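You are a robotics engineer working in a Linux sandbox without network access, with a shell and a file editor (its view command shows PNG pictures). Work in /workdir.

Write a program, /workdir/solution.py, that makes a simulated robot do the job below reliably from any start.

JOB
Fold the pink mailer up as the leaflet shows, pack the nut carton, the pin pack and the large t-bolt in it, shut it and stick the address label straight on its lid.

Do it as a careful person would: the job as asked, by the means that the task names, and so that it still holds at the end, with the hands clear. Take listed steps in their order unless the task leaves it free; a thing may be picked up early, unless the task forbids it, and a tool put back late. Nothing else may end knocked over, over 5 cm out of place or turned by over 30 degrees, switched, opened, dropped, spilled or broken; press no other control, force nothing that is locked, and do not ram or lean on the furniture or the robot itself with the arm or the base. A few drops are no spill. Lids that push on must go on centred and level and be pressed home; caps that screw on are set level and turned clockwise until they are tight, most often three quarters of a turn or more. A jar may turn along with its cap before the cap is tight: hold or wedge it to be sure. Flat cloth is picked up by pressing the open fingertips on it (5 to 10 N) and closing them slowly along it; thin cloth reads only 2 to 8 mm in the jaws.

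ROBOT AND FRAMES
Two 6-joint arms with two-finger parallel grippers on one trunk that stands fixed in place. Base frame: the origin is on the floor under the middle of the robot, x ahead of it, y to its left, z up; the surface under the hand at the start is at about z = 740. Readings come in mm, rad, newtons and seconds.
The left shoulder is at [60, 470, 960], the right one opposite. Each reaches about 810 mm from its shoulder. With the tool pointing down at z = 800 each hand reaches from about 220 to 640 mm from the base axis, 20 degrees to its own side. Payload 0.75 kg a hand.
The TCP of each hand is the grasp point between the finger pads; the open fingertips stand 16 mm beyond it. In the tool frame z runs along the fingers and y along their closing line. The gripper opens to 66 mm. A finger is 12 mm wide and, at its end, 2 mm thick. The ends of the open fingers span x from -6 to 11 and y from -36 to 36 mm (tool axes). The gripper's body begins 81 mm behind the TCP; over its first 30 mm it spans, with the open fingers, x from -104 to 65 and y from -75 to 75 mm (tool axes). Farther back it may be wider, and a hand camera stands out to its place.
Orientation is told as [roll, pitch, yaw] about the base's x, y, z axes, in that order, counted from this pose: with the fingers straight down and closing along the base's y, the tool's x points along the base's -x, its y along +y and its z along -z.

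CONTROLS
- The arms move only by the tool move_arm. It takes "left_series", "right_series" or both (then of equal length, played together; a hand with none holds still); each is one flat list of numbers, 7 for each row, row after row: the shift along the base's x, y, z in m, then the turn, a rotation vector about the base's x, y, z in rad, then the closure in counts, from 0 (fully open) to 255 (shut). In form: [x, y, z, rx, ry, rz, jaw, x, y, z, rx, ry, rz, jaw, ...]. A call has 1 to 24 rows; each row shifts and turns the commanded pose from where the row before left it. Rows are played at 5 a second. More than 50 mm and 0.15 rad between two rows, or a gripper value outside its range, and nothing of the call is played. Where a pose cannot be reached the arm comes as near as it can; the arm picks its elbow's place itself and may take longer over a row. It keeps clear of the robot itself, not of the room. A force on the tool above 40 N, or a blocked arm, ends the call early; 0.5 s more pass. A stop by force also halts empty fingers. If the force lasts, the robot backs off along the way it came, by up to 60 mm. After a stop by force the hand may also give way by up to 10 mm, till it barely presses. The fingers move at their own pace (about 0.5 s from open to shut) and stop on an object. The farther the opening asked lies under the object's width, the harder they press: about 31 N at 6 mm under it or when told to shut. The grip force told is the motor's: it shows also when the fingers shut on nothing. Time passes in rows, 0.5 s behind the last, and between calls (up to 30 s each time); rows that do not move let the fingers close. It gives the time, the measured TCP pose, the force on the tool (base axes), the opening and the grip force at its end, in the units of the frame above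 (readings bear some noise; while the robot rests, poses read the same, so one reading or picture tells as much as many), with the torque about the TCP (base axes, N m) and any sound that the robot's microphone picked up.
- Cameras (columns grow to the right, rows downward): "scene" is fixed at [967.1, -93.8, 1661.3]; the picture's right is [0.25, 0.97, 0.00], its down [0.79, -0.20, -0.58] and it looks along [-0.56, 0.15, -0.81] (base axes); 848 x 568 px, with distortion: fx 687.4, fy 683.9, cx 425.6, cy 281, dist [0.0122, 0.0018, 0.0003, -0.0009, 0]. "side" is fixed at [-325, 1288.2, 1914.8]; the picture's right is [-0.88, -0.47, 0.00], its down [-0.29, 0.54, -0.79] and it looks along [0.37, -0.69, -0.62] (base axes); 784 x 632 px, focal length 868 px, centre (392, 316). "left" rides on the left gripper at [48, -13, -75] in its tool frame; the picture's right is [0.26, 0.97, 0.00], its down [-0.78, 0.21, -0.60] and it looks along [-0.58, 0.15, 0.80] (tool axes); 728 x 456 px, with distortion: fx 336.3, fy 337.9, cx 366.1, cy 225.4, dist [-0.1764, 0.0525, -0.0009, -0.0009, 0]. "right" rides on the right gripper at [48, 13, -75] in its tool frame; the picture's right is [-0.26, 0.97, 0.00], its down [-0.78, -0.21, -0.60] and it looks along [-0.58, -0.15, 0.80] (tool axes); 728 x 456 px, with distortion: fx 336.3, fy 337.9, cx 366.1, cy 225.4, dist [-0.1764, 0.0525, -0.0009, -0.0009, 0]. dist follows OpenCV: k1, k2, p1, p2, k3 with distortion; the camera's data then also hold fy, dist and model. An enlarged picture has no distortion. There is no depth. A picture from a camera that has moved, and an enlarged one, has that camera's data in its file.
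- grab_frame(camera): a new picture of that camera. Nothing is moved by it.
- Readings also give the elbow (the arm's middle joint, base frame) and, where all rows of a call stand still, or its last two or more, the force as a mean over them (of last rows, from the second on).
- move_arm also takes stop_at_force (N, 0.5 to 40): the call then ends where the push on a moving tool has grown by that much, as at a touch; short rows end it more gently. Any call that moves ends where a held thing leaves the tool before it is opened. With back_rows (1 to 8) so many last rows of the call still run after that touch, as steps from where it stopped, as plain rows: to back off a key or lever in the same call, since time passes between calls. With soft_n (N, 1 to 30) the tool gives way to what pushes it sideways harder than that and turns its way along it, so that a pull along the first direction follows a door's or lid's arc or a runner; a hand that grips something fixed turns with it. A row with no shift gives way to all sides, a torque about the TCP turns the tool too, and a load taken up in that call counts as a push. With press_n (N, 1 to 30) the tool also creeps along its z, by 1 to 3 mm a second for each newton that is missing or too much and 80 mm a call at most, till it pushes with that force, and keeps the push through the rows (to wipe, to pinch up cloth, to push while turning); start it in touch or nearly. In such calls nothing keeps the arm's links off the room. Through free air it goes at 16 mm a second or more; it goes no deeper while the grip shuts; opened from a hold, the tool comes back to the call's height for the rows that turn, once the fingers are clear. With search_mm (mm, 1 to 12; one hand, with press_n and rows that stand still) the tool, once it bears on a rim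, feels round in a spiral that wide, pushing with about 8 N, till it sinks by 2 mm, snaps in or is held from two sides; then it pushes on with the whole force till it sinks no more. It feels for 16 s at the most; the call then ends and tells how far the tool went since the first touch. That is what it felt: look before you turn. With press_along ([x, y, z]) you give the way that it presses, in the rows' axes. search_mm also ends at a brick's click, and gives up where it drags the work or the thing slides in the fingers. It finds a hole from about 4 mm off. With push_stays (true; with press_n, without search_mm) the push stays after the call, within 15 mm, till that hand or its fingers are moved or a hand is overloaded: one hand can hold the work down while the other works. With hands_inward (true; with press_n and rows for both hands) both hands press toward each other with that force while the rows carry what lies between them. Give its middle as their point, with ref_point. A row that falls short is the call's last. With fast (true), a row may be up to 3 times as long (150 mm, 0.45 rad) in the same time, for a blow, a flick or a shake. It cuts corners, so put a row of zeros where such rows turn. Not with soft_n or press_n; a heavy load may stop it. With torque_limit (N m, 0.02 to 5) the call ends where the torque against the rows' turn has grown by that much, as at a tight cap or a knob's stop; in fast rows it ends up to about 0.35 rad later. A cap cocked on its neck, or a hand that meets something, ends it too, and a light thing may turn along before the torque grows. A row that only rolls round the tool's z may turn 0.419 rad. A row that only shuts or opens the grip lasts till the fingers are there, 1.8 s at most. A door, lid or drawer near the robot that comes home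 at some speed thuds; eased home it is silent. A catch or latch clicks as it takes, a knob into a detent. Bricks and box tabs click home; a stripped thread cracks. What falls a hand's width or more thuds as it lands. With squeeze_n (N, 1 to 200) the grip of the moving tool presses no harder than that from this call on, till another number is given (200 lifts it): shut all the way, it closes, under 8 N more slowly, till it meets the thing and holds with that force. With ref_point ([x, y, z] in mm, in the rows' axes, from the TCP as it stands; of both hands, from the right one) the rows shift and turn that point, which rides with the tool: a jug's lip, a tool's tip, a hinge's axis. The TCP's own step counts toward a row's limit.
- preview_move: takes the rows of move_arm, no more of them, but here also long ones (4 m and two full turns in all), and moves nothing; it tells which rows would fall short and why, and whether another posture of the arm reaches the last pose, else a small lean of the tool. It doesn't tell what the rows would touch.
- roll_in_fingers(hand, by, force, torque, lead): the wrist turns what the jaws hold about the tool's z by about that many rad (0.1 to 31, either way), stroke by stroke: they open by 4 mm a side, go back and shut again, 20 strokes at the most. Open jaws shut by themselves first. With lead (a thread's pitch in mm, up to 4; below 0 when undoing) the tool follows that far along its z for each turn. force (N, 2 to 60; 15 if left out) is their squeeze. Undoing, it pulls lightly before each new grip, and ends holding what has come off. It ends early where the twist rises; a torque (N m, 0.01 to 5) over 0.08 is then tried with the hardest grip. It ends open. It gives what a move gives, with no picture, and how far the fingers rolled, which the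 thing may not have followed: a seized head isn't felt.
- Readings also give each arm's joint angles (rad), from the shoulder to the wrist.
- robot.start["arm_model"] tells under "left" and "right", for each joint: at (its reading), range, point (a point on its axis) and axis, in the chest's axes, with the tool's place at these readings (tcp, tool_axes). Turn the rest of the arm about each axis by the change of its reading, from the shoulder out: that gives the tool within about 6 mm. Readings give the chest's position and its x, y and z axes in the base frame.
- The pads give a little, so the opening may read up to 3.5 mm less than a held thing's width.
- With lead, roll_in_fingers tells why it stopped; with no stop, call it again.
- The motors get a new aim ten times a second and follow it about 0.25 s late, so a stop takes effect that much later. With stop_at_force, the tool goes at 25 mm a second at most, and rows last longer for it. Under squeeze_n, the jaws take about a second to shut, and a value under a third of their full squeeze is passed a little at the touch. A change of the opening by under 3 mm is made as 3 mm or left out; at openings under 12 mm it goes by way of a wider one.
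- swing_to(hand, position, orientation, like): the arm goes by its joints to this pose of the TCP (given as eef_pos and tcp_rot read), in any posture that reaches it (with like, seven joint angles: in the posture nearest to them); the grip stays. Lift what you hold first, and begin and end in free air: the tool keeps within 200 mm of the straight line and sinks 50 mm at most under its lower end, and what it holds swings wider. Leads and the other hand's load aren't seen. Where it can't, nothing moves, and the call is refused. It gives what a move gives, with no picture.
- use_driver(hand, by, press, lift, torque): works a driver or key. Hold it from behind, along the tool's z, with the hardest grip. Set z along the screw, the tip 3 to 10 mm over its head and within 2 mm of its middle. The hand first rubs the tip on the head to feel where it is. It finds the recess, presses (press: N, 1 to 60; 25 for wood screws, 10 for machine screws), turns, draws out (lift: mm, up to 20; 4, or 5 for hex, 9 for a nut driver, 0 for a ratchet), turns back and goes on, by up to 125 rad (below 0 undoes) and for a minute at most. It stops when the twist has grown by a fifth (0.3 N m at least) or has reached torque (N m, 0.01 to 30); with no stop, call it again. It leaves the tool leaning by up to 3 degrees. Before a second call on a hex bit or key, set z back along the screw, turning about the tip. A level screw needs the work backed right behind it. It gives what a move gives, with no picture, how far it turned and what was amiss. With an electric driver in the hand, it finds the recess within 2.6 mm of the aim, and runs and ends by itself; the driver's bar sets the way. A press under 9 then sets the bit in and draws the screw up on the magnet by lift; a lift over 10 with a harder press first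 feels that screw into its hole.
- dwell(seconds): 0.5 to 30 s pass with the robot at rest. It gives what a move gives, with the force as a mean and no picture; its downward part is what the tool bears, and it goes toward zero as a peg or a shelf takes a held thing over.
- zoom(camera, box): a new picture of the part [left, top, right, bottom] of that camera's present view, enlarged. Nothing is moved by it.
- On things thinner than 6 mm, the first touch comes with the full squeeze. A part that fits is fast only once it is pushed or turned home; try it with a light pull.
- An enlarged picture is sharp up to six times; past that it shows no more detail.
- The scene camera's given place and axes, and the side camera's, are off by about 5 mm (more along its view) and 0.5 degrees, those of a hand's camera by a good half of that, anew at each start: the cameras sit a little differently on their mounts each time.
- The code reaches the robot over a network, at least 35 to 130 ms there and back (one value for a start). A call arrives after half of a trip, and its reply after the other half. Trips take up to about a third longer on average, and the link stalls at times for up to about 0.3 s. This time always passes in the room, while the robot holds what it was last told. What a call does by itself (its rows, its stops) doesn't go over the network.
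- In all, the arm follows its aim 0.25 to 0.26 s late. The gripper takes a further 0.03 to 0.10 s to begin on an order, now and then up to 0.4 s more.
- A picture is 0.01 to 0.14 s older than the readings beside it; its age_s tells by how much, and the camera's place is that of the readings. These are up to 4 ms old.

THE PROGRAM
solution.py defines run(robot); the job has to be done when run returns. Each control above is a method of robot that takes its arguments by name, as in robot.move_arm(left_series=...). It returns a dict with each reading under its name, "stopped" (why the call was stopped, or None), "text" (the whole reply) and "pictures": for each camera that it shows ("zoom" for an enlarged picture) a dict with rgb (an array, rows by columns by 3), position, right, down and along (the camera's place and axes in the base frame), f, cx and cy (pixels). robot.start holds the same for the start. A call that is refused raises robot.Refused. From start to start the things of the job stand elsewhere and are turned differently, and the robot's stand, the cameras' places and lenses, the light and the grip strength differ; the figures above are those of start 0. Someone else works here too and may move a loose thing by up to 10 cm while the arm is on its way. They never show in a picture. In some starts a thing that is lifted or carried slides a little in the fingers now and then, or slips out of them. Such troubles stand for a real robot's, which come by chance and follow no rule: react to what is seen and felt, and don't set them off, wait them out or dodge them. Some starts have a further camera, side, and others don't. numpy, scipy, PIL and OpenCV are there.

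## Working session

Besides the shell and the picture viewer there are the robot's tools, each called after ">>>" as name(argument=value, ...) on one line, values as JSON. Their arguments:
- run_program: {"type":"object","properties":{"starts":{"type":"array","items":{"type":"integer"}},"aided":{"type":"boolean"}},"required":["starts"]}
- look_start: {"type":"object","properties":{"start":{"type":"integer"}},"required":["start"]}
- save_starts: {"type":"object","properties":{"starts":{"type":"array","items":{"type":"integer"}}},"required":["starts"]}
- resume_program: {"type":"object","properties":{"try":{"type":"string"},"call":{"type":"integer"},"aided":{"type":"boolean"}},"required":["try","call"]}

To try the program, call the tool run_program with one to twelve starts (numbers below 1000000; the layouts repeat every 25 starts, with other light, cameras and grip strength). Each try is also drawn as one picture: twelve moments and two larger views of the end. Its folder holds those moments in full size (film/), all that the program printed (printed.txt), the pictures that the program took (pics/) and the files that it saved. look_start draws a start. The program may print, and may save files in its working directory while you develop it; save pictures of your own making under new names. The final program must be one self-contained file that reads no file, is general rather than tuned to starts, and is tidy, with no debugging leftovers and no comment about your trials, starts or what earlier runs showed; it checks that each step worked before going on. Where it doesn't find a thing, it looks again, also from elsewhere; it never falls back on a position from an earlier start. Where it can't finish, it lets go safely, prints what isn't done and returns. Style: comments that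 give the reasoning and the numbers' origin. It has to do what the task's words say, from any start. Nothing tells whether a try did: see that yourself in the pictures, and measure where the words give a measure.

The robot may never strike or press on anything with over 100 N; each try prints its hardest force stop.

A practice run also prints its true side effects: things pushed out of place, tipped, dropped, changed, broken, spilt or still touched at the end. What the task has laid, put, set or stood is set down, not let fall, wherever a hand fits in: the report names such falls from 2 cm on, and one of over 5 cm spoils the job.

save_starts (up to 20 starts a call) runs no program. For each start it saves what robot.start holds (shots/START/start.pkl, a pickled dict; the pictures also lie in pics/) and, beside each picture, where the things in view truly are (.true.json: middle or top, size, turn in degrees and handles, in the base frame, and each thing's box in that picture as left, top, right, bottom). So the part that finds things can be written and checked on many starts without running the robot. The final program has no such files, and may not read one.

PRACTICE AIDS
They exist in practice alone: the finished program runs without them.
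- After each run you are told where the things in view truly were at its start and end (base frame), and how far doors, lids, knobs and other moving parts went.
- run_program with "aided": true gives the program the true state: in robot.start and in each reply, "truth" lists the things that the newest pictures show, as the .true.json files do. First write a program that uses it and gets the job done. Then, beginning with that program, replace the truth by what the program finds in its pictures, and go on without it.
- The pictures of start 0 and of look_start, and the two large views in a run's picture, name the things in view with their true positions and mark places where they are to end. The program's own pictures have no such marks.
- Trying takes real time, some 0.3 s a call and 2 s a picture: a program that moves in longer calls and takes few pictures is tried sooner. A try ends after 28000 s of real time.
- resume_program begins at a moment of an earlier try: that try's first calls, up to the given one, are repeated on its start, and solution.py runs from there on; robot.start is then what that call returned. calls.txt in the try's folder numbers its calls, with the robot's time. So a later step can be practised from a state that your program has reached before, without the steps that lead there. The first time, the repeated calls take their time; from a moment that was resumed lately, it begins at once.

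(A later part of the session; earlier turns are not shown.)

```bash
cd /workdir; cat src/a_geom.py src/b_rig.py
```

```text
"""Folds the pink mailer, packs the three items in it, shuts it and sticks the address label on its lid.

The readings of the arms are some millimetres and degrees off, so the arms are first calibrated on
pictures of the flat blank. The job is then a list of steps. Each is rehearsed on a model of the arms
and the table, and where the hands lack room for it the mailer is slid to a better place. After each
step the hands' cameras measure where the mailer lies and how its panels stand, and whatever has not
worked, or has come undone, is done again.

Folded card springs back by about half. So every panel is either folded far beyond its final angle
and held there, or held by one hand until the other has locked it.
"""
import copy
import functools
import itertools
import re

import cv2
import numpy as np
from scipy.optimize import least_squares, minimize
from scipy.spatial.distance import cdist
from scipy.spatial.transform import Rotation

# ---------------------------------------------------------------------------------------------
# Geometry. Lengths are in mm and angles in rad. A pose is a pair (point, 3 x 3 matrix of axes).
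# ---------------------------------------------------------------------------------------------
TABLE = 740.0  # the height of the work top, as the task gives it
UP = np.array([0.0, 0.0, 1.0])
DOWN_TOOL = np.diag([-1.0, 1.0, -1.0])  # the tool's axes where roll, pitch and yaw read 0
SIDE = {'left': 1, 'right': -1}
rad = np.radians


def vec(*x):
    return np.array(x, float)


def cross(a, b):
    return vec(a[1] * b[2] - a[2] * b[1], a[2] * b[0] - a[0] * b[2], a[0] * b[1] - a[1] * b[0])


def unit(v):
    return np.asarray(v, float) / np.linalg.norm(v)


def turn(w):
    """The matrix of a rotation vector."""
    return cv2.Rodrigues(np.asarray(w, float))[0]


def turn_of(axes):
    return Rotation.from_matrix(axes).as_rotvec()


def about_x(a):
    c, s = np.cos(a), np.sin(a)
    return np.array([[1, 0, 0], [0, c, -s], [0, s, c]])


def about_y(a):
    c, s = np.cos(a), np.sin(a)
    return np.array([[c, 0, s], [0, 1, 0], [-s, 0, c]])


def about_z(a):
    c, s = np.cos(a), np.sin(a)
    return np.array([[c, -s, 0], [s, c, 0], [0, 0, 1]])


def tool_axes(along, closing):
    """Axes of a tool whose fingers point `along` and close as nearly along `closing` as they can."""
    z = unit(along)
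    y = unit(np.asarray(closing, float) - z * np.dot(closing, z))
    return np.array([cross(y, z), y, z]).T


def wrap(a):
    return (a + np.pi) % (2 * np.pi) - np.pi


# Link lengths and joint ranges are those of robot.start["arm_model"], without its idle third joint.
UPPER_ARM, ELBOW_SET, FOREARM, HAND = 300.0, 60.0, 300.0, 199.7
TIP = vec(5.5, 0, 16.3)  # from the TCP to the middle between the fingertips, which span x from 0 to 11
# The robot does not lead its wrist through the straight position, so the wrist stays bent one way.
JOINT_MIN = vec(-3.054, -1.815, 0.33, -3.054, 0.14, -3.054)
JOINT_MAX = vec(3.054, 1.222, 3.107, 3.054, 2.199, 3.054)


def shoulder(hand):
    return vec(60, 470 * SIDE[hand], 960)


def chain(hand, q):
    """Elbow, wrist, TCP, tool axes and the joints' axes at the joint angles q."""
    g = -SIDE[hand]
    a0 = about_z(g * q[0])
    a1 = a0 @ about_y(q[1])
    a2 = a1 @ about_y(q[2])
    a3 = a2 @ about_z(g * q[3])
    a4 = a3 @ about_y(q[4])
    a5 = a4 @ about_z(g * q[5])
    elbow = shoulder(hand) + a1 @ vec(ELBOW_SET, 0, UPPER_ARM)
    wrist = elbow + a2[:, 2] * FOREARM
    tcp = wrist + a5[:, 2] * HAND
    return elbow, wrist, tcp, a5, [g * UP, a1[:, 1], a2[:, 1], g * a3[:, 2], a4[:, 1], g * a5[:, 2]]


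def jacobian(hand, q):
    """How the TCP shifts and turns with each joint."""
    elbow, wrist, tcp, _, spin = chain(hand, q)
    lever = tcp - np.array([shoulder(hand)] * 2 + [elbow] + [wrist] * 3)
    return np.hstack([np.cross(spin, lever), spin]).T


def forward(hand, q):
    return chain(hand, q)[2:4]


def inverse(hand, tcp, axes, near=None):
    """Joint angles with the elbow up, or None out of reach. The rolls go on from the angles `near`."""
    g = -SIDE[hand]
    d = tcp - axes[:, 2] * HAND - shoulder(hand)
    upper, set_angle = np.hypot(ELBOW_SET, UPPER_ARM), np.arctan2(ELBOW_SET, UPPER_ARM)
    c = (d @ d - upper ** 2 - FOREARM ** 2) / (2 * upper * FOREARM)
    if abs(c) > 1:
        return None
    bend, bearing = np.arccos(c), np.arctan2(d[1], d[0])
    q1 = (np.arctan2(np.hypot(d[0], d[1]), d[2]) - set_angle
          - np.arctan2(FOREARM * np.sin(bend), upper + FOREARM * np.cos(bend)))
    q2 = bend + set_angle
    m = (about_z(bearing) @ about_y(q1 + q2)).T @ axes
    q = vec(g * bearing, q1, q2, g * np.arctan2(m[1, 2], m[0, 2]),
            np.arccos(np.clip(m[2, 2], -1, 1)), g * np.arctan2(m[2, 1], -m[2, 0]))
    if near is not None:
        q[3:] = near[3:] + wrap(q[3:] - near[3:])
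    return q


class Camera:
    """A picture with the place, axes (as columns: right, down, along) and lens of its camera."""

    def __init__(self, picture, place=None, axes=None):
        self.picture = picture
        self.rgb = picture['rgb']
        self.place = np.array(picture['position'], float) if place is None else place
        self.axes = np.column_stack([picture[k] for k in ('right', 'down', 'along')]) if axes is None else axes
        self.focal = vec(picture['f'], picture.get('fy', picture['f']))
        self.centre = vec(picture['cx'], picture['cy'])
        self.dist = np.array(picture.get('dist', np.zeros(5)), float)
        self.matrix = np.vstack([np.column_stack([np.diag(self.focal), self.centre]), UP])

    def at(self, place, axes):
        return Camera(self.picture, place, axes)

    def nudged(self, x):
        """The camera shifted by x[:3] and turned by x[3:]."""
        return self.at(self.place + x[:3], turn(x[3:6]) @ self.axes)

    def plain(self):
        """The same view without the distortion of the lens."""
        if not self.dist.any():
            return self
        picture = dict(self.picture, rgb=cv2.undistort(self.rgb, self.matrix, self.dist), dist=np.zeros(5))
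        return Camera(picture, self.place, self.axes)

    def project(self, points):
        """The pixels at which points show."""
        p = (np.asarray(points, float) - self.place) @ self.axes
        depth = np.maximum(p[..., 2], 1e-3)
        x, y = p[..., 0] / depth, p[..., 1] / depth
        k1, k2, p1, p2, k3 = self.dist
        r2 = x * x + y * y
        k = 1 + r2 * (k1 + r2 * (k2 + r2 * k3))
        bent = np.stack([x * k + 2 * p1 * x * y + p2 * (r2 + 2 * x * x),
                         y * k + p1 * (r2 + 2 * y * y) + 2 * p2 * x * y], -1)
        return bent * self.focal + self.centre

    def shows(self, points, margin=4):
        """Tells for each point whether it lies within the picture by the margin."""
        p = (np.asarray(points, float) - self.place) @ self.axes
        px = self.project(points)
        size = vec(self.rgb.shape[1], self.rgb.shape[0])
        # Beyond 60 degrees off the axis the lens formula no longer holds.
        return ((p[..., 2] > 20) & (np.hypot(p[..., 0], p[..., 1]) < 1.75 * p[..., 2])
                & (px >= margin).all(-1) & (px < size - 1 - margin).all(-1))

    def unhidden(self):
        """1 for each pixel that shows more than the hand's own fingers, else 0."""
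        free = (self.rgb.max(2) > 0).astype(np.uint8)
        for finger in self.picture.get('fingers', ()):
            cv2.fillConvexPoly(free, convex(self.project(finger)), 0, shift=4)
        return free

    def rays(self, pixels):
        stop = (cv2.TERM_CRITERIA_COUNT, 20, 0)
        xy = cv2.undistortPointsIter(np.asarray(pixels, float).reshape(-1, 1, 2), self.matrix, self.dist, None, None, stop)
        return np.column_stack([xy[:, 0], np.ones(len(xy))]) @ self.axes.T


def convex(pixels):
    """The hull of the pixels as OpenCV wants it for drawing to a sixteenth of a pixel."""
    return cv2.convexHull(np.round(16 * pixels.clip(-3000, 3000)).astype(np.int32))


def sample(image, pixels):
    """Values of a float image at an (n, m, 2) array of pixel places; NaN outside."""
    p = np.clip(pixels, -9, 9999).astype(np.float32)
    return cv2.remap(image, p[..., 0], p[..., 1], cv2.INTER_LINEAR,
                     borderMode=cv2.BORDER_CONSTANT, borderValue=(np.nan,) * 4)


# ---------------------------------------------------------------------------------------------
# The arms. All poses from here on are true poses of the point between the fingertips.
# ---------------------------------------------------------------------------------------------
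class Trouble(Exception):
    """A step cannot be done or did not work."""


# Friction leaves each joint this far (rad) behind its aim; measured by moving it to and fro.
PLAY = vec(4, 13, 11, 2, 4, 4) / 1000
# The joints' give under a load (N mm per rad); measured by pressing on the table. The force readings are
# mostly friction, so a push is made by aiming as far beyond the contact as the joints give.
STIFFNESS = vec(82, 235, 275, 50, 125, 12) * 1000
OPEN, SHUT = 0, 255
NO_LOAD = np.zeros((0, 3))


def jaw_for(opening):
    """The jaw order for an opening: 0 is 66 mm and 255 is shut."""
    return float(np.clip(255 * (1 - opening / 66), 0, 255))


class Way:
    """A waypoint: fingertip place, tool axes, jaw order, and the force and the torque about that
    place (N mm) that the hand is to exert."""

    def __init__(self, tip=None, axes=None, jaw=None, push=(0, 0, 0), twist=(0, 0, 0)):
        self.tip, self.axes, self.jaw = tip, axes, jaw
        self.push, self.twist = vec(*push), vec(*twist)


class Arm:
    """One arm. Its calibration is `offsets` of the joints, a `shift` of the shoulder and the error of the
    camera's `mount`. `aim` is the joint angles that the motors aim at, `goal` the last waypoint asked for,
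    `lookout` where the hand waits and watches, and `load` the points of what it carries, in its own axes.
    `refused` are the postures beyond which the robot would not go; later plans keep away from them."""

    def __init__(self, hand, reply):
        self.hand = hand
        self.offsets, self.shift, self.mount = np.zeros(6), np.zeros(3), np.zeros(6)
        self.play, self.eye, self.load, self.refused = PLAY.copy(), None, NO_LOAD, []
        self.read(reply)
        self.aim = self.q.copy()
        self.drag = np.zeros(6)
        self.goal = Way(*self.pose(), OPEN)
        self.lookout = self.end = self.q

    def read(self, reply):
        hand = self.hand
        self.tcp = np.array(reply[hand + '_eef_pos'], float)
        self.tcp_axes = Rotation.from_euler('xyz', reply[hand + '_tcp_rot']).as_matrix() @ DOWN_TOOL
        self.q = np.delete(np.array(reply[hand + '_joint angles'], float), 2)
        self.opening = reply[hand + '_opening']
        self.force = np.array(reply.get(hand + '_mean force', reply[hand + '_contact_force']), float)
        self.torque = np.array(reply[hand + '_torque'], float)

    def pose(self, q=None):
        """The true place between the fingertips and the true tool axes, now or at the joint readings q."""
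        tcp, axes = forward(self.hand, (self.q if q is None else q) + self.offsets)
        return tcp + self.shift + axes @ TIP, axes

    def joints_for(self, tip, axes, near=None):
        q = inverse(self.hand, tip - self.shift - axes @ TIP, axes, near)
        return None if q is None else q - self.offsets

    def true_camera(self, camera, state=None):
        """A picture of this hand with the calibrated place of its camera; state is the readings at its time."""
        q, tcp, tcp_axes = state or (self.q, self.tcp, self.tcp_axes)
        tip, axes = self.pose(q)
        seat = tcp_axes.T @ (camera.place - tcp) - TIP + self.mount[:3]
        picture = dict(camera.picture, fingers=finger_solids(Way(tip, axes, jaw_for(self.opening))))
        return Camera(picture, tip + axes @ seat, axes @ turn(self.mount[3:]) @ tcp_axes.T @ camera.axes)

    def rows(self, ways):
        """Rows of move_arm that lead through the waypoints, one each."""
        rows, at = [], self.q.copy()
        # An arm that has come to rest beyond a limit has to get back from there.
        low, high = np.minimum(JOINT_MIN, at - 0.03), np.maximum(JOINT_MAX, at + 0.03)
        for way in ways:
            q = self.joints_for(way.tip, way.axes, at)
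            if q is None or (q < low).any() or (q > high).any():
                raise Trouble(f'the {self.hand} hand does not reach {np.round(way.tip)}')
            # Friction acts against the way that each joint went last.
            self.drag = np.clip(self.drag + (q - at) / 0.002, -1, 1)
            at = q
            wrench = np.r_[way.push, way.twist + cross(way.axes @ TIP, way.push)]
            load = jacobian(self.hand, q).T @ wrench / STIFFNESS
            aim = q + self.drag * self.play + load
            (p0, a0), (p1, a1) = forward(self.hand, self.aim), forward(self.hand, aim)
            rows.append(np.r_[(p1 - p0) / 1000, turn_of(a1 @ a0.T), way.jaw])
            self.aim, self.end = aim, q
        return np.array(rows)

    def stop(self):
        """After a stop the robot aims at where it is."""
        self.aim, self.drag, self.goal = self.q.copy(), np.zeros(6), Way(*self.pose(), self.goal.jaw)

    def learn_aim(self):
        """The aim cannot be read and drifts, but in free air it lies the play ahead of a joint that has moved."""
        seen = self.q + self.drag * self.play
        self.aim += 0.6 * (np.abs(self.drag) > 0.99) * (seen - self.aim)


def between(a, b, t):
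    """The waypoint a share t of the way from a to b."""
    return Way(a.tip + (b.tip - a.tip) * t, turn(turn_of(b.axes @ a.axes.T) * t) @ a.axes, b.jaw,
               a.push + (b.push - a.push) * t, a.twist + (b.twist - a.twist) * t)


class Rig:
    """The robot with its two arms and what is known of the room."""

    real = True

    def __init__(self, robot):
        self.robot = robot
        self.arms = {hand: Arm(hand, robot.start) for hand in SIDE}
        self.room, self.clicks, self.cost, self.limit = Room({}), 0, 0.0, HOPELESS

    def __getitem__(self, hand):
        return self.arms[hand]

    def take(self, reply):
        """Reads a reply, and counts the clicks that were heard."""
        for arm in self.arms.values():
            arm.read(reply)
        self.clicks += sum(line.count('click') for line in reply['text'].splitlines() if line.startswith('heard'))
        return reply

    def move(self, paths, step=25.0, free=True, rest=0, **options):
        """Leads each hand through its waypoints, the hands in step, by `step` mm a row, and then rests for
        `rest` rows. What a waypoint leaves out stays as it is. free: the hands end out of touch."""
        paths = {h: list(p) if isinstance(p, (list, tuple)) else [p] for h, p in paths.items()}
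        dense = {h: [] for h in paths}
        last = {h: self[h].goal for h in paths}
        for i in range(max(map(len, paths.values()))):
            ends, count = {}, 1
            for h, path in paths.items():
                a, b = last[h], path[min(i, len(path) - 1)]
                ends[h] = b = Way(a.tip if b.tip is None else np.asarray(b.tip, float),
                                  a.axes if b.axes is None else b.axes, a.jaw if b.jaw is None else b.jaw,
                                  b.push, b.twist)
                count = max(count, np.linalg.norm(b.tip - a.tip) / step,
                            np.linalg.norm(turn_of(b.axes @ a.axes.T)) / min(0.135, step / 120))
            count = int(np.ceil(count - 1e-6))
            for h in paths:
                dense[h] += [between(last[h], ends[h], (k + 1) / count) for k in range(count)]
            last = ends
        dense = {h: ways + ways[-1:] * rest for h, ways in dense.items()}
        while dense:
            done = self.play({h: self[h].rows(ways) for h, ways in dense.items()}, options)
            dense = {h: ways[done:] for h, ways in dense.items() if ways[done:]}
        for h in paths:
            self[h].goal = last[h]
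            if free:
                self[h].learn_aim()

    def play(self, rows, options):
        """Plays the rows and tells how many of them are done."""
        # A row may hold 50 mm and 0.15 rad; the allowance for friction can push one over that.
        sizes = [np.linalg.norm(r[:, :6].reshape(-1, 2, 3), axis=2) / (0.049, 0.149) for r in rows.values()]
        parts = np.ceil(np.max(sizes, (0, 2))).clip(1).astype(int)
        for r in rows.values():
            r[:, :6] /= parts[:, None]
        rows, count = {h: r.repeat(parts, 0) for h, r in rows.items()}, parts.sum()
        for i in range(0, count, 24):
            series = {h + '_series': np.concatenate(r[i:i + 24]).tolist() for h, r in rows.items()}
            borne = {h: arm.force[2] for h, arm in self.arms.items()}
            reply = self.take(self.robot.move_arm(**series, **options))
            failure = reply['stopped'] or ('out of reach' in reply['text'] and 'a row fell short')
            if failure:
                for h in rows:
                    self[h].stop()
                    if h + ' hand out of reach' in reply['text']:
                        self[h].refused.append(self[h].q)
                # A stop also takes the push off a hand that holds the mailer down. It is put back on.
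                for h, arm in self.arms.items():
                    if reply['stopped'] and (goal := arm.goal).push.any() and arm.force[2] < borne[h] / 2:
                        arm.stop()
                        self.move({h: Way(push=goal.push, twist=goal.twist)}, free=False, rest=1)
                # The robot takes card that gives way between the fingers for a thing that is lost.
                lost = re.search(r'row (\d+).*held thing left', failure)
                if lost and not any(len(self[h].load) for h in rows):
                    return np.searchsorted(parts.cumsum(), i + int(lost[1]) - 1, 'right')
                raise Trouble(f'a move was stopped: {failure}')
        return len(parts)

    def wait(self, seconds):
        self.take(self.robot.dwell(seconds=seconds))

    def check(self, condition, complaint):
        if not condition:
            raise Trouble(complaint)

    def settle(self, hands, within=1.0, tries=3):
        """Aims again till the hands are within so many mm of their goals."""
        for _ in range(tries):
            off = [h for h in hands if np.linalg.norm(self[h].pose()[0] - self[h].goal.tip) > within]
            if not off:
                return
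            self.move({h: Way() for h in off}, rest=1)

    def look(self, name):
        """A new picture of the camera of that name."""
        camera = Camera(self.robot.grab_frame(camera=name)['pictures'][name])
        if name not in SIDE:
            return camera
        arm = self[name]
        arm.eye = camera.at(arm.tcp_axes.T @ (camera.place - arm.tcp), arm.tcp_axes.T @ camera.axes)
        return arm.true_camera(camera)

    def look_at(self, hand, points):
        """A picture from a hand that is enlarged to hold just the points."""
        arm = self[hand]
        if arm.eye is None:
            self.look(hand)
        camera = arm.true_camera(arm.eye.at(arm.tcp + arm.tcp_axes @ arm.eye.place, arm.tcp_axes @ arm.eye.axes))
        size = vec(*camera.rgb.shape[1::-1])
        pixels = camera.project(points[camera.shows(points, -150)]).clip(0, size)
        low, high = (pixels.min(0), pixels.max(0)) if len(pixels) else (0 * size, size)
        # Enlarged more than six times, a picture gets no sharper.
        extent = size * np.clip(((high - low + 16) / size).max(), 1 / 6, 1)
        corner = np.clip((low + high - extent) / 2, 0, size - extent)
        box = [int(x) for x in np.r_[corner, corner + extent]]
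        return arm.true_camera(Camera(self.robot.zoom(camera=hand, box=box)['pictures']['zoom']))


class Rehearsal(Rig):
    """A rig that only pretends to move, to find out whether a step can be done and at what cost."""
    real = False

    def __init__(self, rig, frame, limit):
        self.arms = {hand: copy.copy(arm) for hand, arm in rig.arms.items()}
        self.room, self.clicks, self.cost, self.limit = rig.room, 0, 0.0, limit
        set_lookouts(self, frame)
        for arm in self.arms.values():
            arm.q = arm.lookout
            arm.stop()

    def play(self, rows, options):
        for hand in rows:
            self[hand].q = self[hand].end
        self.clicks += 2
        return len(rows[hand])

    def settle(self, *arguments):
        pass

    wait = check = settle
```

```bash
cd /workdir; cat src/d_mailer.py src/d_see.py
```

```text
# ---------------------------------------------------------------------------------------------
# The mailer as a tree of flat panels, measured on pictures of the blank. The angles of panels are
# in degrees: 0 where a panel lies flat with its parent, and 90 in the finished box.
# ---------------------------------------------------------------------------------------------
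def mirrored(half):
    return half + [(u, -v) for u, v in half[::-1]]


def make_panels():
    """name: (parent, point on the crease, direction from the crease outward, outline). The crease between
    base and back always lies on the table, and the angles of these two are counted from the table."""
    panels = {
        'base': (None, (53.5, 0), (-1, 0), mirrored([(-53.5, 85.5), (53.5, 85.5)])),
        'front': ('base', (-53.5, 0), (-1, 0), mirrored([(-101.3, 0.1), (-104.4, 7.4), (-111.8, 10.5), (-111.8, 83.7),
                                                         (-53.5, 83.7)])),
        'back': (None, (53.5, 0), (1, 0), mirrored([(53.5, 83.7), (111.5, 83.7)])),
        'lid': ('back', (111.5, 0), (1, 0), mirrored([(111.5, 77.5), (215.5, 77.5)])),
        'flap': ('lid', (215.5, 0), (1, 0), mirrored([(215.5, 73.5), (246.5, 73.5), (255, 71.8), (262, 67),
                                                      (266.8, 60), (268.5, 51.5)]))}
    ear = [(56, 83.7), (56, 128.7), (60, 132.7), (94.5, 132.7), (108.8, 107), (110, 83.7)]
    for side, s in SIDE.items():
        for name, parent, u, v, outline in (
                ('front ear', 'front', -78, 83.7, [(-u, v) for u, v in ear]),
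                ('back ear', 'back', 78, 83.7, ear),
                ('outer', 'base', 0, 85.5, [(-54.7, 85.5), (-54.7, 143), (54.7, 143), (54.7, 85.5)]),
                ('top', side + ' outer', 0, 143, [(-52, 143), (-51.5, 148), (51.5, 148), (52, 143)]),
                ('inner', side + ' top', 0, 148, [(-51.5, 148), (-48.3, 204.8), (48.3, 204.8), (51.5, 148)]),
                ('wing', 'lid', 175, 77.5, [(113, 77.5), (113.5, 80), (116.5, 92), (124, 103.5), (134, 113),
                                            (145, 120.5), (157, 127.3), (193.7, 127.3), (211.5, 77.5)])):
            panels[f'{side} {name}'] = (parent, (u, s * v), (0, s), [(u, s * v) for u, v in outline])
    return panels


PANELS = make_panels()
BOX_TOP = 58.5  # the height of the shut lid


def family(name):
    """A panel and all that hang on it."""
    return [name] + [kin for child, panel in PANELS.items() if panel[0] == name for kin in family(child)]


def along_lines(corners, step, closed=True):
    """Points about `step` apart along the lines between the corners."""
    corners = np.asarray(corners, float)
    ends = zip(corners, np.roll(corners, -1, 0) if closed else corners[1:])
    return np.vstack([np.linspace(a, b, int(np.linalg.norm(b - a) / step) + 1, endpoint=False) for a, b in ends])


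def flat(points):
    """Places (u, v) on the blank as points in the middle of the card's thickness."""
    points = np.asarray(points, float)
    return np.concatenate([points, np.full(points.shape[:-1] + (1,), CARD / 2)], -1)


def inside(outline, step, margin):
    """A grid of places that lie within an outline by the margin at least."""
    outline = np.array(outline, np.float32)
    low, high = outline.min(0) + margin, outline.max(0) - margin
    us, vs = (np.linspace(a, b, max(int((b - a) / step), 0) + 2) for a, b in zip(low, high))
    return np.reshape([(u, v) for u in us for v in vs if cv2.pointPolygonTest(outline, (u, v), True) > margin - 0.1], (-1, 2))


RIMS = {name: flat(np.vstack([along_lines(panel[3], 12), inside(panel[3], 22, 17)])) for name, panel in PANELS.items()}


class Mailer:
    """The frame of the base as it lies on the table, and the angle of each panel."""

    def __init__(self, frame, angles=None):
        self.frame = frame
        self.angles = dict(angles or dict.fromkeys(PANELS, 0.0))
        self.placings = {None: (frame.axes, frame.origin)}

    def bent(self, changes):
        return Mailer(self.frame, {**self.angles, **changes})

    def is_boxed(self):
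        return min(self.angles[side + ' outer'] for side in SIDE) > 80

    def is_tipped(self):
        """Till a side is closed, the blank can also rest on its back wall and lid, with its base in the air."""
        return self.angles['base'] > 0

    def upright(self):
        return self.bent({'base': 0, 'back': self.angles['back'] + self.angles['base']})

    def placing(self, name):
        """Rotation and shift that take a panel from the flat blank to where it is."""
        if name not in self.placings:
            parent, point, (u, v), _ = PANELS[name]
            axes, origin = self.placing(parent)
            bend, point = turn(vec(v, -u, 0) * rad(self.angles[name])), vec(*point, CARD / 2)
            self.placings[name] = axes @ bend, origin + axes @ (point - bend @ point)
        return self.placings[name]

    def point(self, name, points):
        """Where points that are given on the flat blank are, if they belong to that panel."""
        axes, origin = self.placing(name)
        return origin + np.asarray(points, float) @ axes.T

    def cloud(self, leave_out=()):
        """Points on the rims of the panels, as far as they stand up from the table."""
        points = np.vstack([self.point(name, RIMS[name]) for name in PANELS if name not in leave_out])
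        return points[points[:, 2] > TABLE + 5]


# ---------------------------------------------------------------------------------------------
# Seeing the mailer: its model is moved and bent till it covers the pink of the pictures and its
# edges lie on theirs.
# ---------------------------------------------------------------------------------------------
def colours(rgb, blur):
    """Logarithms of brightness, of magenta against green and of blue against red. Shade shifts only
    the first. In any light the second is about 0.37 on the card and 0 or less on all else."""
    r, g, b = np.log(cv2.GaussianBlur(rgb.astype(np.float32), (0, 0), blur) + 6).transpose(2, 0, 1)
    return np.dstack([(r + g + b) / 3, r + b - 2 * g, b - r])


def panel_map():
    """The number of the panel at each millimetre of the blank, counted from u = -130 and v = -220."""
    numbers = np.full((440, 420), -1, np.int16)
    for i, panel in enumerate(PANELS.values()):
        cv2.fillPoly(numbers, [np.round(np.add(panel[3], (130, 220))).astype(np.int32)], i)
    return numbers


def panel_edges(step=4.0):
    """Short pieces of all the panels' outlines: panel number, middle, and half the piece as a vector."""
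    pieces = []
    for i, panel in enumerate(PANELS.values()):
        ends = along_lines(panel[3], step)
        half = (np.roll(ends, -1, 0) - ends) / 2
        # The pieces lie on the two faces of the card by turns.
        face = CARD * (np.arange(len(ends)) % 2)
        pieces.append(np.column_stack([np.full(len(ends), i), ends + half, face, half, 0 * face]))
    pieces = np.vstack(pieces)
    return pieces[:, 0].astype(int), pieces[:, 1:4], pieces[:, 4:]


PANEL_MAP = panel_map()
EDGE_PANEL, EDGE_MIDDLE, EDGE_HALF = panel_edges()
CORNERS = [flat(panel[3]) for panel in PANELS.values()]


class Sight:
    """A picture prepared for comparing with the model of the mailer. Scores are in mm of edge."""

    def __init__(self, camera, near):
        self.camera = camera = camera.plain()
        self.scale = camera.focal[0] / np.linalg.norm(near - camera.place)
        light, magenta, blue = colours(camera.rgb, 1.2).transpose(2, 0, 1)
        pink = np.clip((magenta - 0.19) / 0.08, -1, 1)
        # Where red is overexposed, only blue against green tells the card (0.05) from wood (-0.28), and less surely.
        pink = np.where(camera.rgb[..., 0] > 248, np.maximum(pink, np.clip(((magenta + blue) / 2 + 0.08) / 0.08, -1, 0.5)), pink)
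        # The robot is black, and what it hides counts neither way.
        self.free = camera.unhidden().astype(np.float32)
        self.pink = (pink * np.clip((light - 3.3) / 0.9, 0.15, 1) * self.free)[::2, ::2].copy()
        self.slopes = {}

    def excuse(self, points):
        """What is not pink within the hull of the points no longer counts."""
        within = cv2.fillConvexPoly(np.zeros(self.pink.shape, np.uint8), convex(self.camera.project(points) / 2), 1, shift=4)
        self.pink[(within > 0) & (self.pink < 0)] = 0

    def silhouette(self, mailer):
        """The pixels that the model covers, at half size."""
        mask = np.zeros(self.pink.shape, np.uint8)
        corners = self.camera.project(np.vstack([mailer.point(*each) for each in zip(PANELS, CORNERS)]))
        corners = np.round(8 * corners.clip(-3000, 3000)).astype(np.int32)
        for polygon in np.split(corners, np.cumsum([len(c) for c in CORNERS])[:-1]):
            cv2.fillPoly(mask, [polygon], 1, shift=4)
        return mask

    def overlap(self, mailer):
        """4 square millimetres of pink under the model weigh as much as 1 mm of edge."""
        mask = self.silhouette(mailer)
        return cv2.mean(self.pink, mask)[0] * cv2.countNonZero(mask) / self.scale ** 2

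    def share(self, mailer):
        """Of what the model covers and the robot does not hide: 1 if all is pink, -1 if nothing is."""
        under = self.pink[self.silhouette(mailer) > 0]
        return under.sum() / (np.abs(under).sum() + 50 * self.scale ** 2)

    def edges(self, mailer, blur):
        """For each piece of edge that is in sight: its length, how sharp an edge lies there (0 to 1), and
        its place and direction in the picture."""
        if blur not in self.slopes:
            c = colours(self.camera.rgb, max(blur * self.scale, 0.7)) * np.float32((1, 1.5, 0.7))
            self.slopes[blur] = [cv2.Sobel(c, -1, *d) * np.float32(max(blur * self.scale, 1) / 8) for d in ((1, 0), (0, 1))]
        axes, origin = map(np.array, zip(*map(mailer.placing, PANELS)))
        middle = origin[EDGE_PANEL] + np.einsum('nij,nj->ni', axes[EDGE_PANEL], EDGE_MIDDLE)
        half = np.einsum('nij,nj->ni', axes[EDGE_PANEL], EDGE_HALF)
        # A piece is hidden where its ray meets a panel on the way.
        eye = np.einsum('pi,pij->pj', self.camera.place - origin, axes)[:, None]
        rays = (middle - self.camera.place) @ axes
        reach = (CARD / 2 - eye[..., 2]) / (rays[..., 2] + 1e-9)
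        u, v = ((eye[..., k] + reach * rays[..., k] + shift).clip(0, 419).astype(int) for k, shift in ((0, 130.5), (1, 220.5)))
        hidden = ((PANEL_MAP[v, u] == np.arange(len(PANELS))[:, None]) & (reach < 0.9995)).any(0)
        pixels = self.camera.project(middle)
        along = self.camera.project(middle + half) - pixels
        length = np.linalg.norm(along, axis=1) + 1e-6
        c, s = (along / length[:, None]).T[..., None]
        dx, dy = (sample(slope, pixels[None])[0] for slope in self.slopes[blur])
        across, lengthwise = (((dy * c - dx * s) ** 2).sum(1), ((dx * c + dy * s) ** 2).sum(1))
        # Grain and texture change along a piece as much as across it; a true edge only across.
        sharp = np.sqrt(across) / (np.sqrt(across) + 3 * np.sqrt(lengthwise) + 0.08)
        shown = ~hidden & ~np.isnan(sharp) & (sample(self.free, pixels[None])[0] > 0)
        where = np.hstack([pixels / self.scale, 3 * (c * c - s * s), 6 * c * s])
        return 2 * length[shown] / self.scale, sharp[shown], where[shown]

    def score(self, mailer, blur, once=False):
        """With `once`, pieces that fall on one another share their edge. Else a panel would gain by
        hiding edge-on behind another."""
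        length, sharp, places = self.edges(mailer, blur)
        if once:
            length = length / ((1 - cdist(places, places) / 4).clip(0) @ length / 4).clip(1)
        return 0.25 * self.overlap(mailer) + length @ (sharp - 0.15)


def moved(mailer, x):
    """The mailer shifted by x[0] and x[1] and turned by x[2], which is in mm at a radius of 100 mm."""
    return Mailer(Frame(*(mailer.frame.origin[:2] + x[:2]), mailer.frame.yaw + x[2] / 100), mailer.angles)


def climb(score, count, step, fine):
    """Where a score of `count` numbers is highest, from zeros on."""
    simplex = step * np.vstack([np.zeros(count), np.eye(count)])
    return minimize(lambda x: -score(x), simplex[0], method='Nelder-Mead',
                    options=dict(initial_simplex=simplex, xatol=fine, fatol=np.inf, maxfev=40 * count)).x


def fit_mailer(cameras, mailer, loose, lost=False):
    """The mailer as the pictures show it, and the prepared pictures. `loose` gives the range of each angle
    that is not known. If it is `lost`, it is also looked for at other turns."""
    sights = [Sight(camera, mailer.frame(0, 0, 40)) for camera in cameras]
    # The box may hold the items or bear the label.
    for sight in sights if mailer.is_boxed() else ():
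        sight.excuse(mailer.frame(block_rims((-45, -66, 2), (45, 66, 59), 200)))

    def score(m, blur=1.6, once=True):
        # A panel that is hidden is taken to be where it is expected.
        surprise = sum(abs(m.angles[name] - mailer.angles[name]) for name in loose)
        return sum(sight.score(m, blur, once) for sight in sights) - 0.08 * surprise

    def scan(m):
        for name, (low, high) in loose.items():
            m = max((m.bent({name: a}) for a in np.arange(low, high + 0.1, 3)), key=score)
        return m

    def cover(m, step):
        return moved(m, climb(lambda x: sum(sight.overlap(moved(m, x)) for sight in sights), 3, step, 1.5))

    def polish(m, blur):
        def varied(x):
            return moved(m, x).bent({name: np.clip(m.angles[name] + by, *loose[name]) for name, by in zip(loose, x[3:])})
        return varied(climb(lambda x: score(varied(x), blur, False), 3 + len(loose), 1.5 * blur, 0.3))

    # Either it is about where it was, or it has been shifted.
    starts = [mailer] + [moved(mailer, vec(0, 0, by)) for by in (-45, 45) if lost]
    guesses = [scan(mailer)] + [scan(cover(scan(cover(m, 20)), 4)) for m in starts]
    return polish(max((polish(m, 1.6) for m in guesses), key=score), 0.8), sights


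def fit_either_way(cameras, mailer, loose, lost):
    """Fits the mailer upright and, if that is poor, as tipped over. Gives it with its share in each picture."""
    def fit(state, ranges):
        seen, sights = fit_mailer(cameras, state, ranges, lost)
        return seen, np.array([sight.share(seen) for sight in sights])

    mailer = mailer.upright()
    upright, back = fit(mailer, loose), mailer.angles['back']
    if upright[1].mean() > 0.85 or back > 70 or back < 10 and 'back' not in loose:
        return upright
    others = {name: angles for name, angles in loose.items() if name != 'back'}
    tipped = fit(mailer.bent({'base': max(back, 21), 'back': 0}), {'base': (12, 60), **others})
    return tipped if tipped[1].mean() > upright[1].mean() + 0.1 else upright


def rough_blank(cameras):
    """The flat blank, wherever it lies before the robot, and the share of it that is seen pink."""
    sights = [Sight(camera, vec(350, 0, TABLE)) for camera in cameras]

    def overlap(m):
        return sum(sight.overlap(m) for sight in sights)

    guesses = [Mailer(Frame(330, y, yaw)) for y in (-180, 0, 180) for yaw in (-1.2, -0.6, 0, 0.6, 1.2)]
    blank = max((moved(m, climb(lambda x: overlap(moved(m, x)), 3, 30, 3)) for m in guesses), key=overlap)
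    return blank.frame, max(sight.share(blank) for sight in sights)
```

```bash
cd /workdir; cat src/e_view.py; tail -32 runs/063_start74*/log.txt
```

```text
# ---------------------------------------------------------------------------------------------
# Looking round.
# ---------------------------------------------------------------------------------------------
def arm_axes(hand, point, lean, swing=0.0, roll=0.0):
    """Tool axes told from the upright plane through the shoulder and a point."""
    d = point - shoulder(hand)
    return about_z(np.arctan2(d[1], d[0])) @ about_x(swing) @ about_y(-lean) @ DOWN_TOOL @ about_z(roll)


def reach_toward(arm, tip, axes):
    """Joint angles for a pose, or for the nearest one on the way to the middle of the arm's reach."""
    middle = shoulder(arm.hand) + vec(270, -170 * SIDE[arm.hand], 30)
    for share in np.arange(0, 1.01, 0.04):
        q = arm.joints_for(tip + share * (middle - tip), axes)
        if is_easy(q):
            return q
    raise Trouble(f'the {arm.hand} hand does not get near {np.round(tip)}')


def set_lookouts(rig, frame):
    """Each hand waits 235 mm to its side of the mailer, where its camera sees it between the open fingers."""
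    for hand, s in SIDE.items():
        tip = vec(np.clip(frame.origin[0] - 30, 290, 360), frame.origin[1] + 235 * s, 950)
        yaw = np.clip(np.arctan2(235, frame.origin[0] + 10 - tip[0]), 1.35, 1.6)
        rig[hand].lookout = reach_toward(rig[hand], tip, about_z(-yaw * s) @ about_y(-0.42) @ DOWN_TOOL)


def look_down(rig, hand, point, distance, card=()):
    """Sets a hand's camera so that it has the point in the upper part of its picture, clear of the fingers."""
    def stroke(option):
        axes = arm_axes(hand, point, *option)
        # The camera sits at (42, 0, -91) from the fingertips, and sees freely 14 degrees off their line.
        return [Way(point - axes @ (vec(42, 0, -91) + distance * vec(-0.24, 0, 0.97)), axes, OPEN)]

    options = [(2 * (lean + 0.1) ** 2 + 2 * swing ** 2 + 0.3 * roll ** 2, (lean, swing, roll))
               for lean in np.arange(-0.2, 0.9, 0.15) for swing in (-0.3, 0, 0.3) for roll in (-0.7, 0, 0.7)]
    go_home(rig, other_hand(hand), card)
    plans = Stroke(rig, hand, options, stroke, card).best([posed_now(rig[other_hand(hand)])], 1, 6)
    for plan in plans:
        insist(rig, hand, lambda: travel(rig, hand, plan.poses[0].q, OPEN, card))
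    return bool(plans)


# Tip (u, v, height) over the blank, then lean, swing and roll, for the left hand; mirrored for the right.
# They turn each joint both ways, over the postures in which the folding is done.
CALIBRATION_POSES = [((-40, 130, 230), 0.1, 0, -0.6), ((-60, 110, 150), 0.45, 0.3, -0.9), ((-40, 40, 140), 0.35, -0.3, 0),
                     ((60, 100, 130), 0.1, 0.25, 0.7), ((20, 190, 130), 0.55, -0.1, 0.2), ((-30, 120, 210), -0.1, -0.2, -0.3)]


def view_from(rig, hand, points=None):
    """A new view from a hand, enlarged to hold just the points if any are given."""
    return View(rig.look(hand) if points is None else rig.look_at(hand, points))


def around(points, margin):
    """Points round the block that holds the given ones with a margin."""
    return block_rims(points.min(0) - (margin, margin, 0), points.max(0) + (margin, margin, 0), 30)


def find_blank(rig):
    """The rough frame of the flat blank, seen with the hands at several places if need be."""
    for y in (0, -120, 120):
        set_lookouts(rig, Frame(360, y, 0))
        for hand in sorted(SIDE, key=lambda h: -rig[h].tcp[1] * SIDE[h]):
            go_home(rig, hand)
        blank, share = rough_blank([rig.look(name) for name in ('scene', *SIDE)])
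        if share > 0.6:
            return blank
    raise Trouble('the mailer is not to be seen')


def calibrate(rig):
    """Finds the blank, and fits the errors of both arms to pictures of it. Gives the mailer and the views."""
    for _ in range(3):
        blank, taken = find_blank(rig), []
        set_lookouts(rig, blank)
        go_home(rig, 'right')
        for hand, s in SIDE.items():
            arm = rig[hand]
            for pose in CALIBRATION_POSES + [None]:
                q = arm.lookout
                if pose:
                    (u, v, z), lean, swing, roll = pose
                    tip = blank(u, v * s, z)
                    tip[0] = max(tip[0], 260)
                    q = reach_toward(arm, tip, arm_axes(hand, tip, lean, swing * s, roll * s))
                insist(rig, hand, lambda: travel(rig, hand, q, OPEN))
                told = Camera(rig.robot.grab_frame(camera=hand)['pictures'][hand])
                found = camera_from_blank(told, blank)
                if found:
                    taken.append((hand, (arm.q, arm.tcp, arm.tcp_axes), told, *found))
        if min(sum(each[0] == hand for each in taken) for hand in SIDE) < 5:
            continue
        blank, misfit = fit_arms(rig, taken, blank)
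        for arm in rig.arms.values():
            arm.goal = Way(*arm.pose(), OPEN)
        # Pictures that do not agree mean that the blank was moved between them.
        if np.percentile(misfit, 80) < 12:
            set_lookouts(rig, blank)
            return Mailer(blank), [View(rig[hand].true_camera(told, state)) for hand, state, told, *_ in taken]
    raise Trouble('the pictures of the mailer do not agree')


def insist(rig, hand, move):
    """Makes a move through free air, and makes it again from higher up if it is stopped."""
    for _ in range(3 * rig.real):
        try:
            return move()
        except Trouble as trouble:
            print(trouble)
            withdraw(rig, [hand])
    move()


def survey(rig, mailer, loose, hands=SIDE, twice=True):
    """Takes the hands to their lookouts and gives the mailer as they see it; see fit_mailer."""
    # A right fit has a share of about 0.9. A poor one is tried again with wider pictures; as glare can
    # spoil any fit, less is asked of each further one.
    for attempt, wanted in enumerate((0.75, 0.7, 0.65, 0.55, 0.45)):
        for hand in hands:
            insist(rig, hand, lambda: go_home(rig, hand, mailer.cloud()))
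        if not rig.real:
            return mailer
        states = [mailer] + [mailer.bent({name: a}) for name, angles in loose.items() for a in angles]
        corners = np.vstack([state.point(*each) for state in states for each in zip(PANELS, CORNERS)])
        points = around(corners, 15 + 100 * attempt)
        cameras = [rig.look_at(hand, points) for hand in hands]
        if len(hands) == 1 and twice:
            # One view leaves the distance in doubt, so the hand goes round to the front for a second.
            hand, spin = hands[0], about_z(0.75 * SIDE[hands[0]])
            tip, axes = rig[hand].pose(rig[hand].lookout)
            tip = mailer.frame.origin + spin @ (tip - mailer.frame.origin) + 30 * UP
            travel(rig, hand, reach_toward(rig[hand], np.maximum(tip, (215, -999, 0)), spin @ axes), card=mailer.cloud())
            cameras.append(rig.look_at(hand, points))
        seen, shares = fit_either_way(cameras, mailer, loose, lost=attempt > 0)
        shift, mailer = np.linalg.norm(seen.frame.origin - mailer.frame.origin), seen
        # A mailer that has shifted far may be cut off in the enlarged pictures, so they are taken again.
        if shift < 20 and shares.mean() > wanted and shares.min() > wanted - 0.2:
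            return seen
        set_lookouts(rig, seen.frame)
    raise Trouble('the mailer does not look as it should')


# Places that the cameras are aimed at to search the table, each hand's own side first.
SEARCH_AIMS = [(350, 290), (620, 130), (260, 250), (480, 330), (330, 30)]


def support(rig, mailer, point):
    """The level on which an item at this point lies."""
    board = rig.room.frames.get(BOARD)
    if board and (np.abs(board.local(point)[:2]) < (60, 95)).all():
        return TABLE + 12
    return TABLE + CARD * in_box(mailer, point)


def in_box(mailer, point):
    """Tells whether a point lies over the floor of the box, which is 103 by 160 mm inside."""
    return (np.abs(mailer.frame.local(point)[:2]) < (50, 78)).all()


def stands_alone(thing, views, frame):
    """Tells whether a thing's colours end where the thing does, as those of a rail or the floor do not."""
    size = np.ptp(thing.rims, axis=0)[:2] + 4
    beside = [Frame(*frame(*by * size, 0)[:2], frame.yaw, frame.origin[2]) for by in ((1, 0), (-1, 0), (0, 1), (0, -1))]
    here, *others = (sum(view.match(thing, each)[0] for view in views) for each in (frame, *beside))
    return sorted(others)[-2] < 0.3 * here


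def spot(rig, mailer, thing, views, near=None):
    """The frame of a thing on the table, within 150 mm of `near` if that is given, or None."""
    # It lies within the arms' reach, and away from the leaflet, which has pictures in the same colours.
    on_table = cv2.dilate(rig.room.table, np.ones((21, 21))) > 0
    allowed = (np.abs(CELLS[..., 0] - 410) < 230) & on_table & (rig.room.gaps[1] > 25)
    if near:
        allowed &= np.linalg.norm(CELLS - near(thing.middle)[:2], axis=2) < 150
    frame = search(thing, views, near.origin[2] if near else TABLE, allowed)
    if thing in ITEMS:
        frame.origin[2] = support(rig, mailer, frame.origin)
    frame, share = refine(thing, views, frame)
    return frame if share > (0.4 if near else 0.25) and stands_alone(thing, views, frame) else None


def spot_in_box(rig, mailer, item):
    """The frame of an item in the box, or None. Only what is seen through the box's mouth counts."""
    mouth, floor = (mailer.frame(block_corners((-u, -v, z), (u, v, z))) for u, v, z in ((52, 80, 58), (42, 70, 0)))
    for hand in SIDE:
        if look_down(rig, hand, mailer.frame(0, item.place / 2, 0), 270, mailer.cloud()):
            views = [View(rig.look_at(hand, np.vstack([mouth, floor])), mouth)]
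            frame, share = refine(item, views, search(item, views, TABLE + CARD, footprint(floor) > 0))
            if share > 0.2 and in_box(mailer, frame.origin):
                return frame


def locate(rig, mailer, thing, hand, views=None):
    """Looks closely at a thing where it was last seen. If it is not there, both hands search the table
    for it; their pictures are added to `views`."""
    card, views = mailer.cloud(), [] if views is None else views

    def confirm(guess):
        for each in (hand, other_hand(hand)) if guess else ():
            if look_down(rig, each, guess(thing.middle), 330 if thing is FEEDER else 420, card):
                return spot(rig, mailer, thing, [view_from(rig, each, around(guess(thing.rims), 45))], guess)

    def looks():
        last = rig.room.frames.get(thing)
        if last and not in_box(mailer, last.origin):
            yield confirm(last)
        if thing in ITEMS:
            yield spot_in_box(rig, mailer, thing)
        for each, (x, y) in ((each, aim) for each in (hand, other_hand(hand)) for aim in SEARCH_AIMS):
            if look_down(rig, each, vec(x, y * SIDE[each] - 90 * (each == 'right'), TABLE), 460, card):
                views.append(view_from(rig, each))
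                yield confirm(spot(rig, mailer, thing, views[-1:]))
        # An item that was felt in the fingers down to the box's floor, and is nowhere else, is in the box.
        if last and in_box(mailer, last.origin):
            yield last

    for frame in filter(None, looks()):
        rig.room = rig.room.having(thing, frame)
        return frame
    raise Trouble(f'the {thing.name} is not to be seen')


def look_round(rig, mailer, views):
    """Finds the board with its items, the label's feeder, the leaflet and the extent of the table."""
    for hand, things in (('left', [BOARD, *ITEMS]), ('right', [FEEDER])):
        locate(rig, mailer, things[0], hand, views)
        view = view_from(rig, hand, around(rig.room.frames[things[0]](things[0].rims), 45))
        views.append(view_from(rig, hand))
        for item in things[1:]:
            frame = spot(rig, mailer, item, [view], rig.room.frames[BOARD])
            rig.room = rig.room.having(item, frame) if frame else rig.room
        if look_down(rig, hand, vec(650, -75 + 125 * SIDE[hand], TABLE), 460):
            views.append(view_from(rig, hand))
        go_home(rig, hand)
    known = [mailer.point(*each) for each in zip(PANELS, CORNERS)]
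    things = [frame(thing.rims) for thing, frame in rig.room.frames.items()]
    table = footprint(np.vstack([on_cells(TABLE)[table_top(views) > 0], *known, *things]))
    known += [frame(around(thing.rims, 35)) for thing, frame in rig.room.frames.items()]
    rig.room = Room(rig.room.frames, find_clutter(views, known), table)
   ! call 404 stopped in row 3 (left hand): the force on the tool passed its limit at 41 N (the readings are from after the stop); the commanded
   trouble in sweep 1822 ('l dP [-0.3 -0.1 -0.3] F [-1.  3. 23.] op 0.0', array([308.5,  -7.4, 742.6])) ('r dP [0.7 0.4 0.7] F [ 6.  3. -2.] op 65.9', array([ 366.2, -154.3,  752.8]))
>> fold the right back ear: a move was stopped: stopped in row 3 (left hand): the force on the tool passed its limit at 41 N (the readings are from after the stop); the commanded pose is now the measured one
 416  757s seen (284.1 -60.7 6.3) rbe=11 sh [0.98, 0.97]
 416 == fold the right back ear 2
     plan right back ear r ([0.0, 0.4, -1.0], 1.3) ([30.0, 50.0, 0.35, 0.0, 0.0], 1.1)
 436  801s seen (283.4 -60.5 6.4) rbe=99 sh [0.97, 0.97]
 436 == raise the back 1
     plan back l ([-8, 44, 1], 2.2) ([-10.0, -110.0, 0.15, 0.0, 3.14], 0.4)
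 454  842s seen (283.9 -59.1 6.1) back=22 sh [0.97]
     plan back l ([2, 44, 1], 2.5)
 467  873s seen (282.9 -59.8 6.6) back=29 sh [0.97]
     plan back l ([-8, 34, 1], 2.3)
 480  902s seen (283.7 -59.6 6.6) back=33 sh [0.97]
     plan back l ([-8, 34, 1], 2.1)
 493  931s seen (284.1 -59.5 6.5) back=37 sh [0.97]
     plan back l ([-8, 34, 1], 1.9)
 506  961s seen (284.3 -60.2 6.4) back=39 sh [0.97]
 513  972s seen (284.6 -59.9 6.4) back=37 sh [0.97, 0.98]
  PLACE [ 370. -100.] 28 edge 135.0 cpu 90
     plan mailer l ([5.0, 115.0, 0.15, 0.0, 4.71], 0.0) ([5.0, -115.0, 0.15, 0.45, 3.93], 0.1)
 532 1018s seen (327.6 -94.1 24.8)  sh [0.98, 0.97]
     plan mailer l ([5.0, 115.0, 0.15, 0.0, 4.71], 0.0) ([5.0, -115.0, 0.15, 0.0, 4.71], 0.0)
 551 1049s seen (330.5 -97.2 26.7)  sh [0.98, 0.97]
     plan mailer l ([5.0, 115.0, 0.15, 0.0, 4.71], 0.0) ([5.0, -115.0, 0.15, 0.0, 4.71], 0.0)
 570 1080s seen (370.9 -99.2 28.2)  sh [0.97, 0.97]
 570 == fold the left front ear 1
     plan left front ear l ([0.2, 1.0], 1.0) ([-101.0, -44.0, -0.8, 1.0], 1.2)
 592 1126s seen (371.9 -99.3 27.6) lfe=96 front=79 sh [0.97, 0.96]
 592 == fold the right front ear 1
     plan right front ear r ([0.4, -1.0], 1.1) ([-101.0, 44.0, 0.5, -1.0], 1.1)
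>> Giving up: the mailer does not look as it should. Not done: form the box, pack the nut carton, pack the pin pack, pack the large t-bolt, fold the flap, fold the left wing, fold the right wing, lower the lid, shut the lid, stick the label on, press the label down
```

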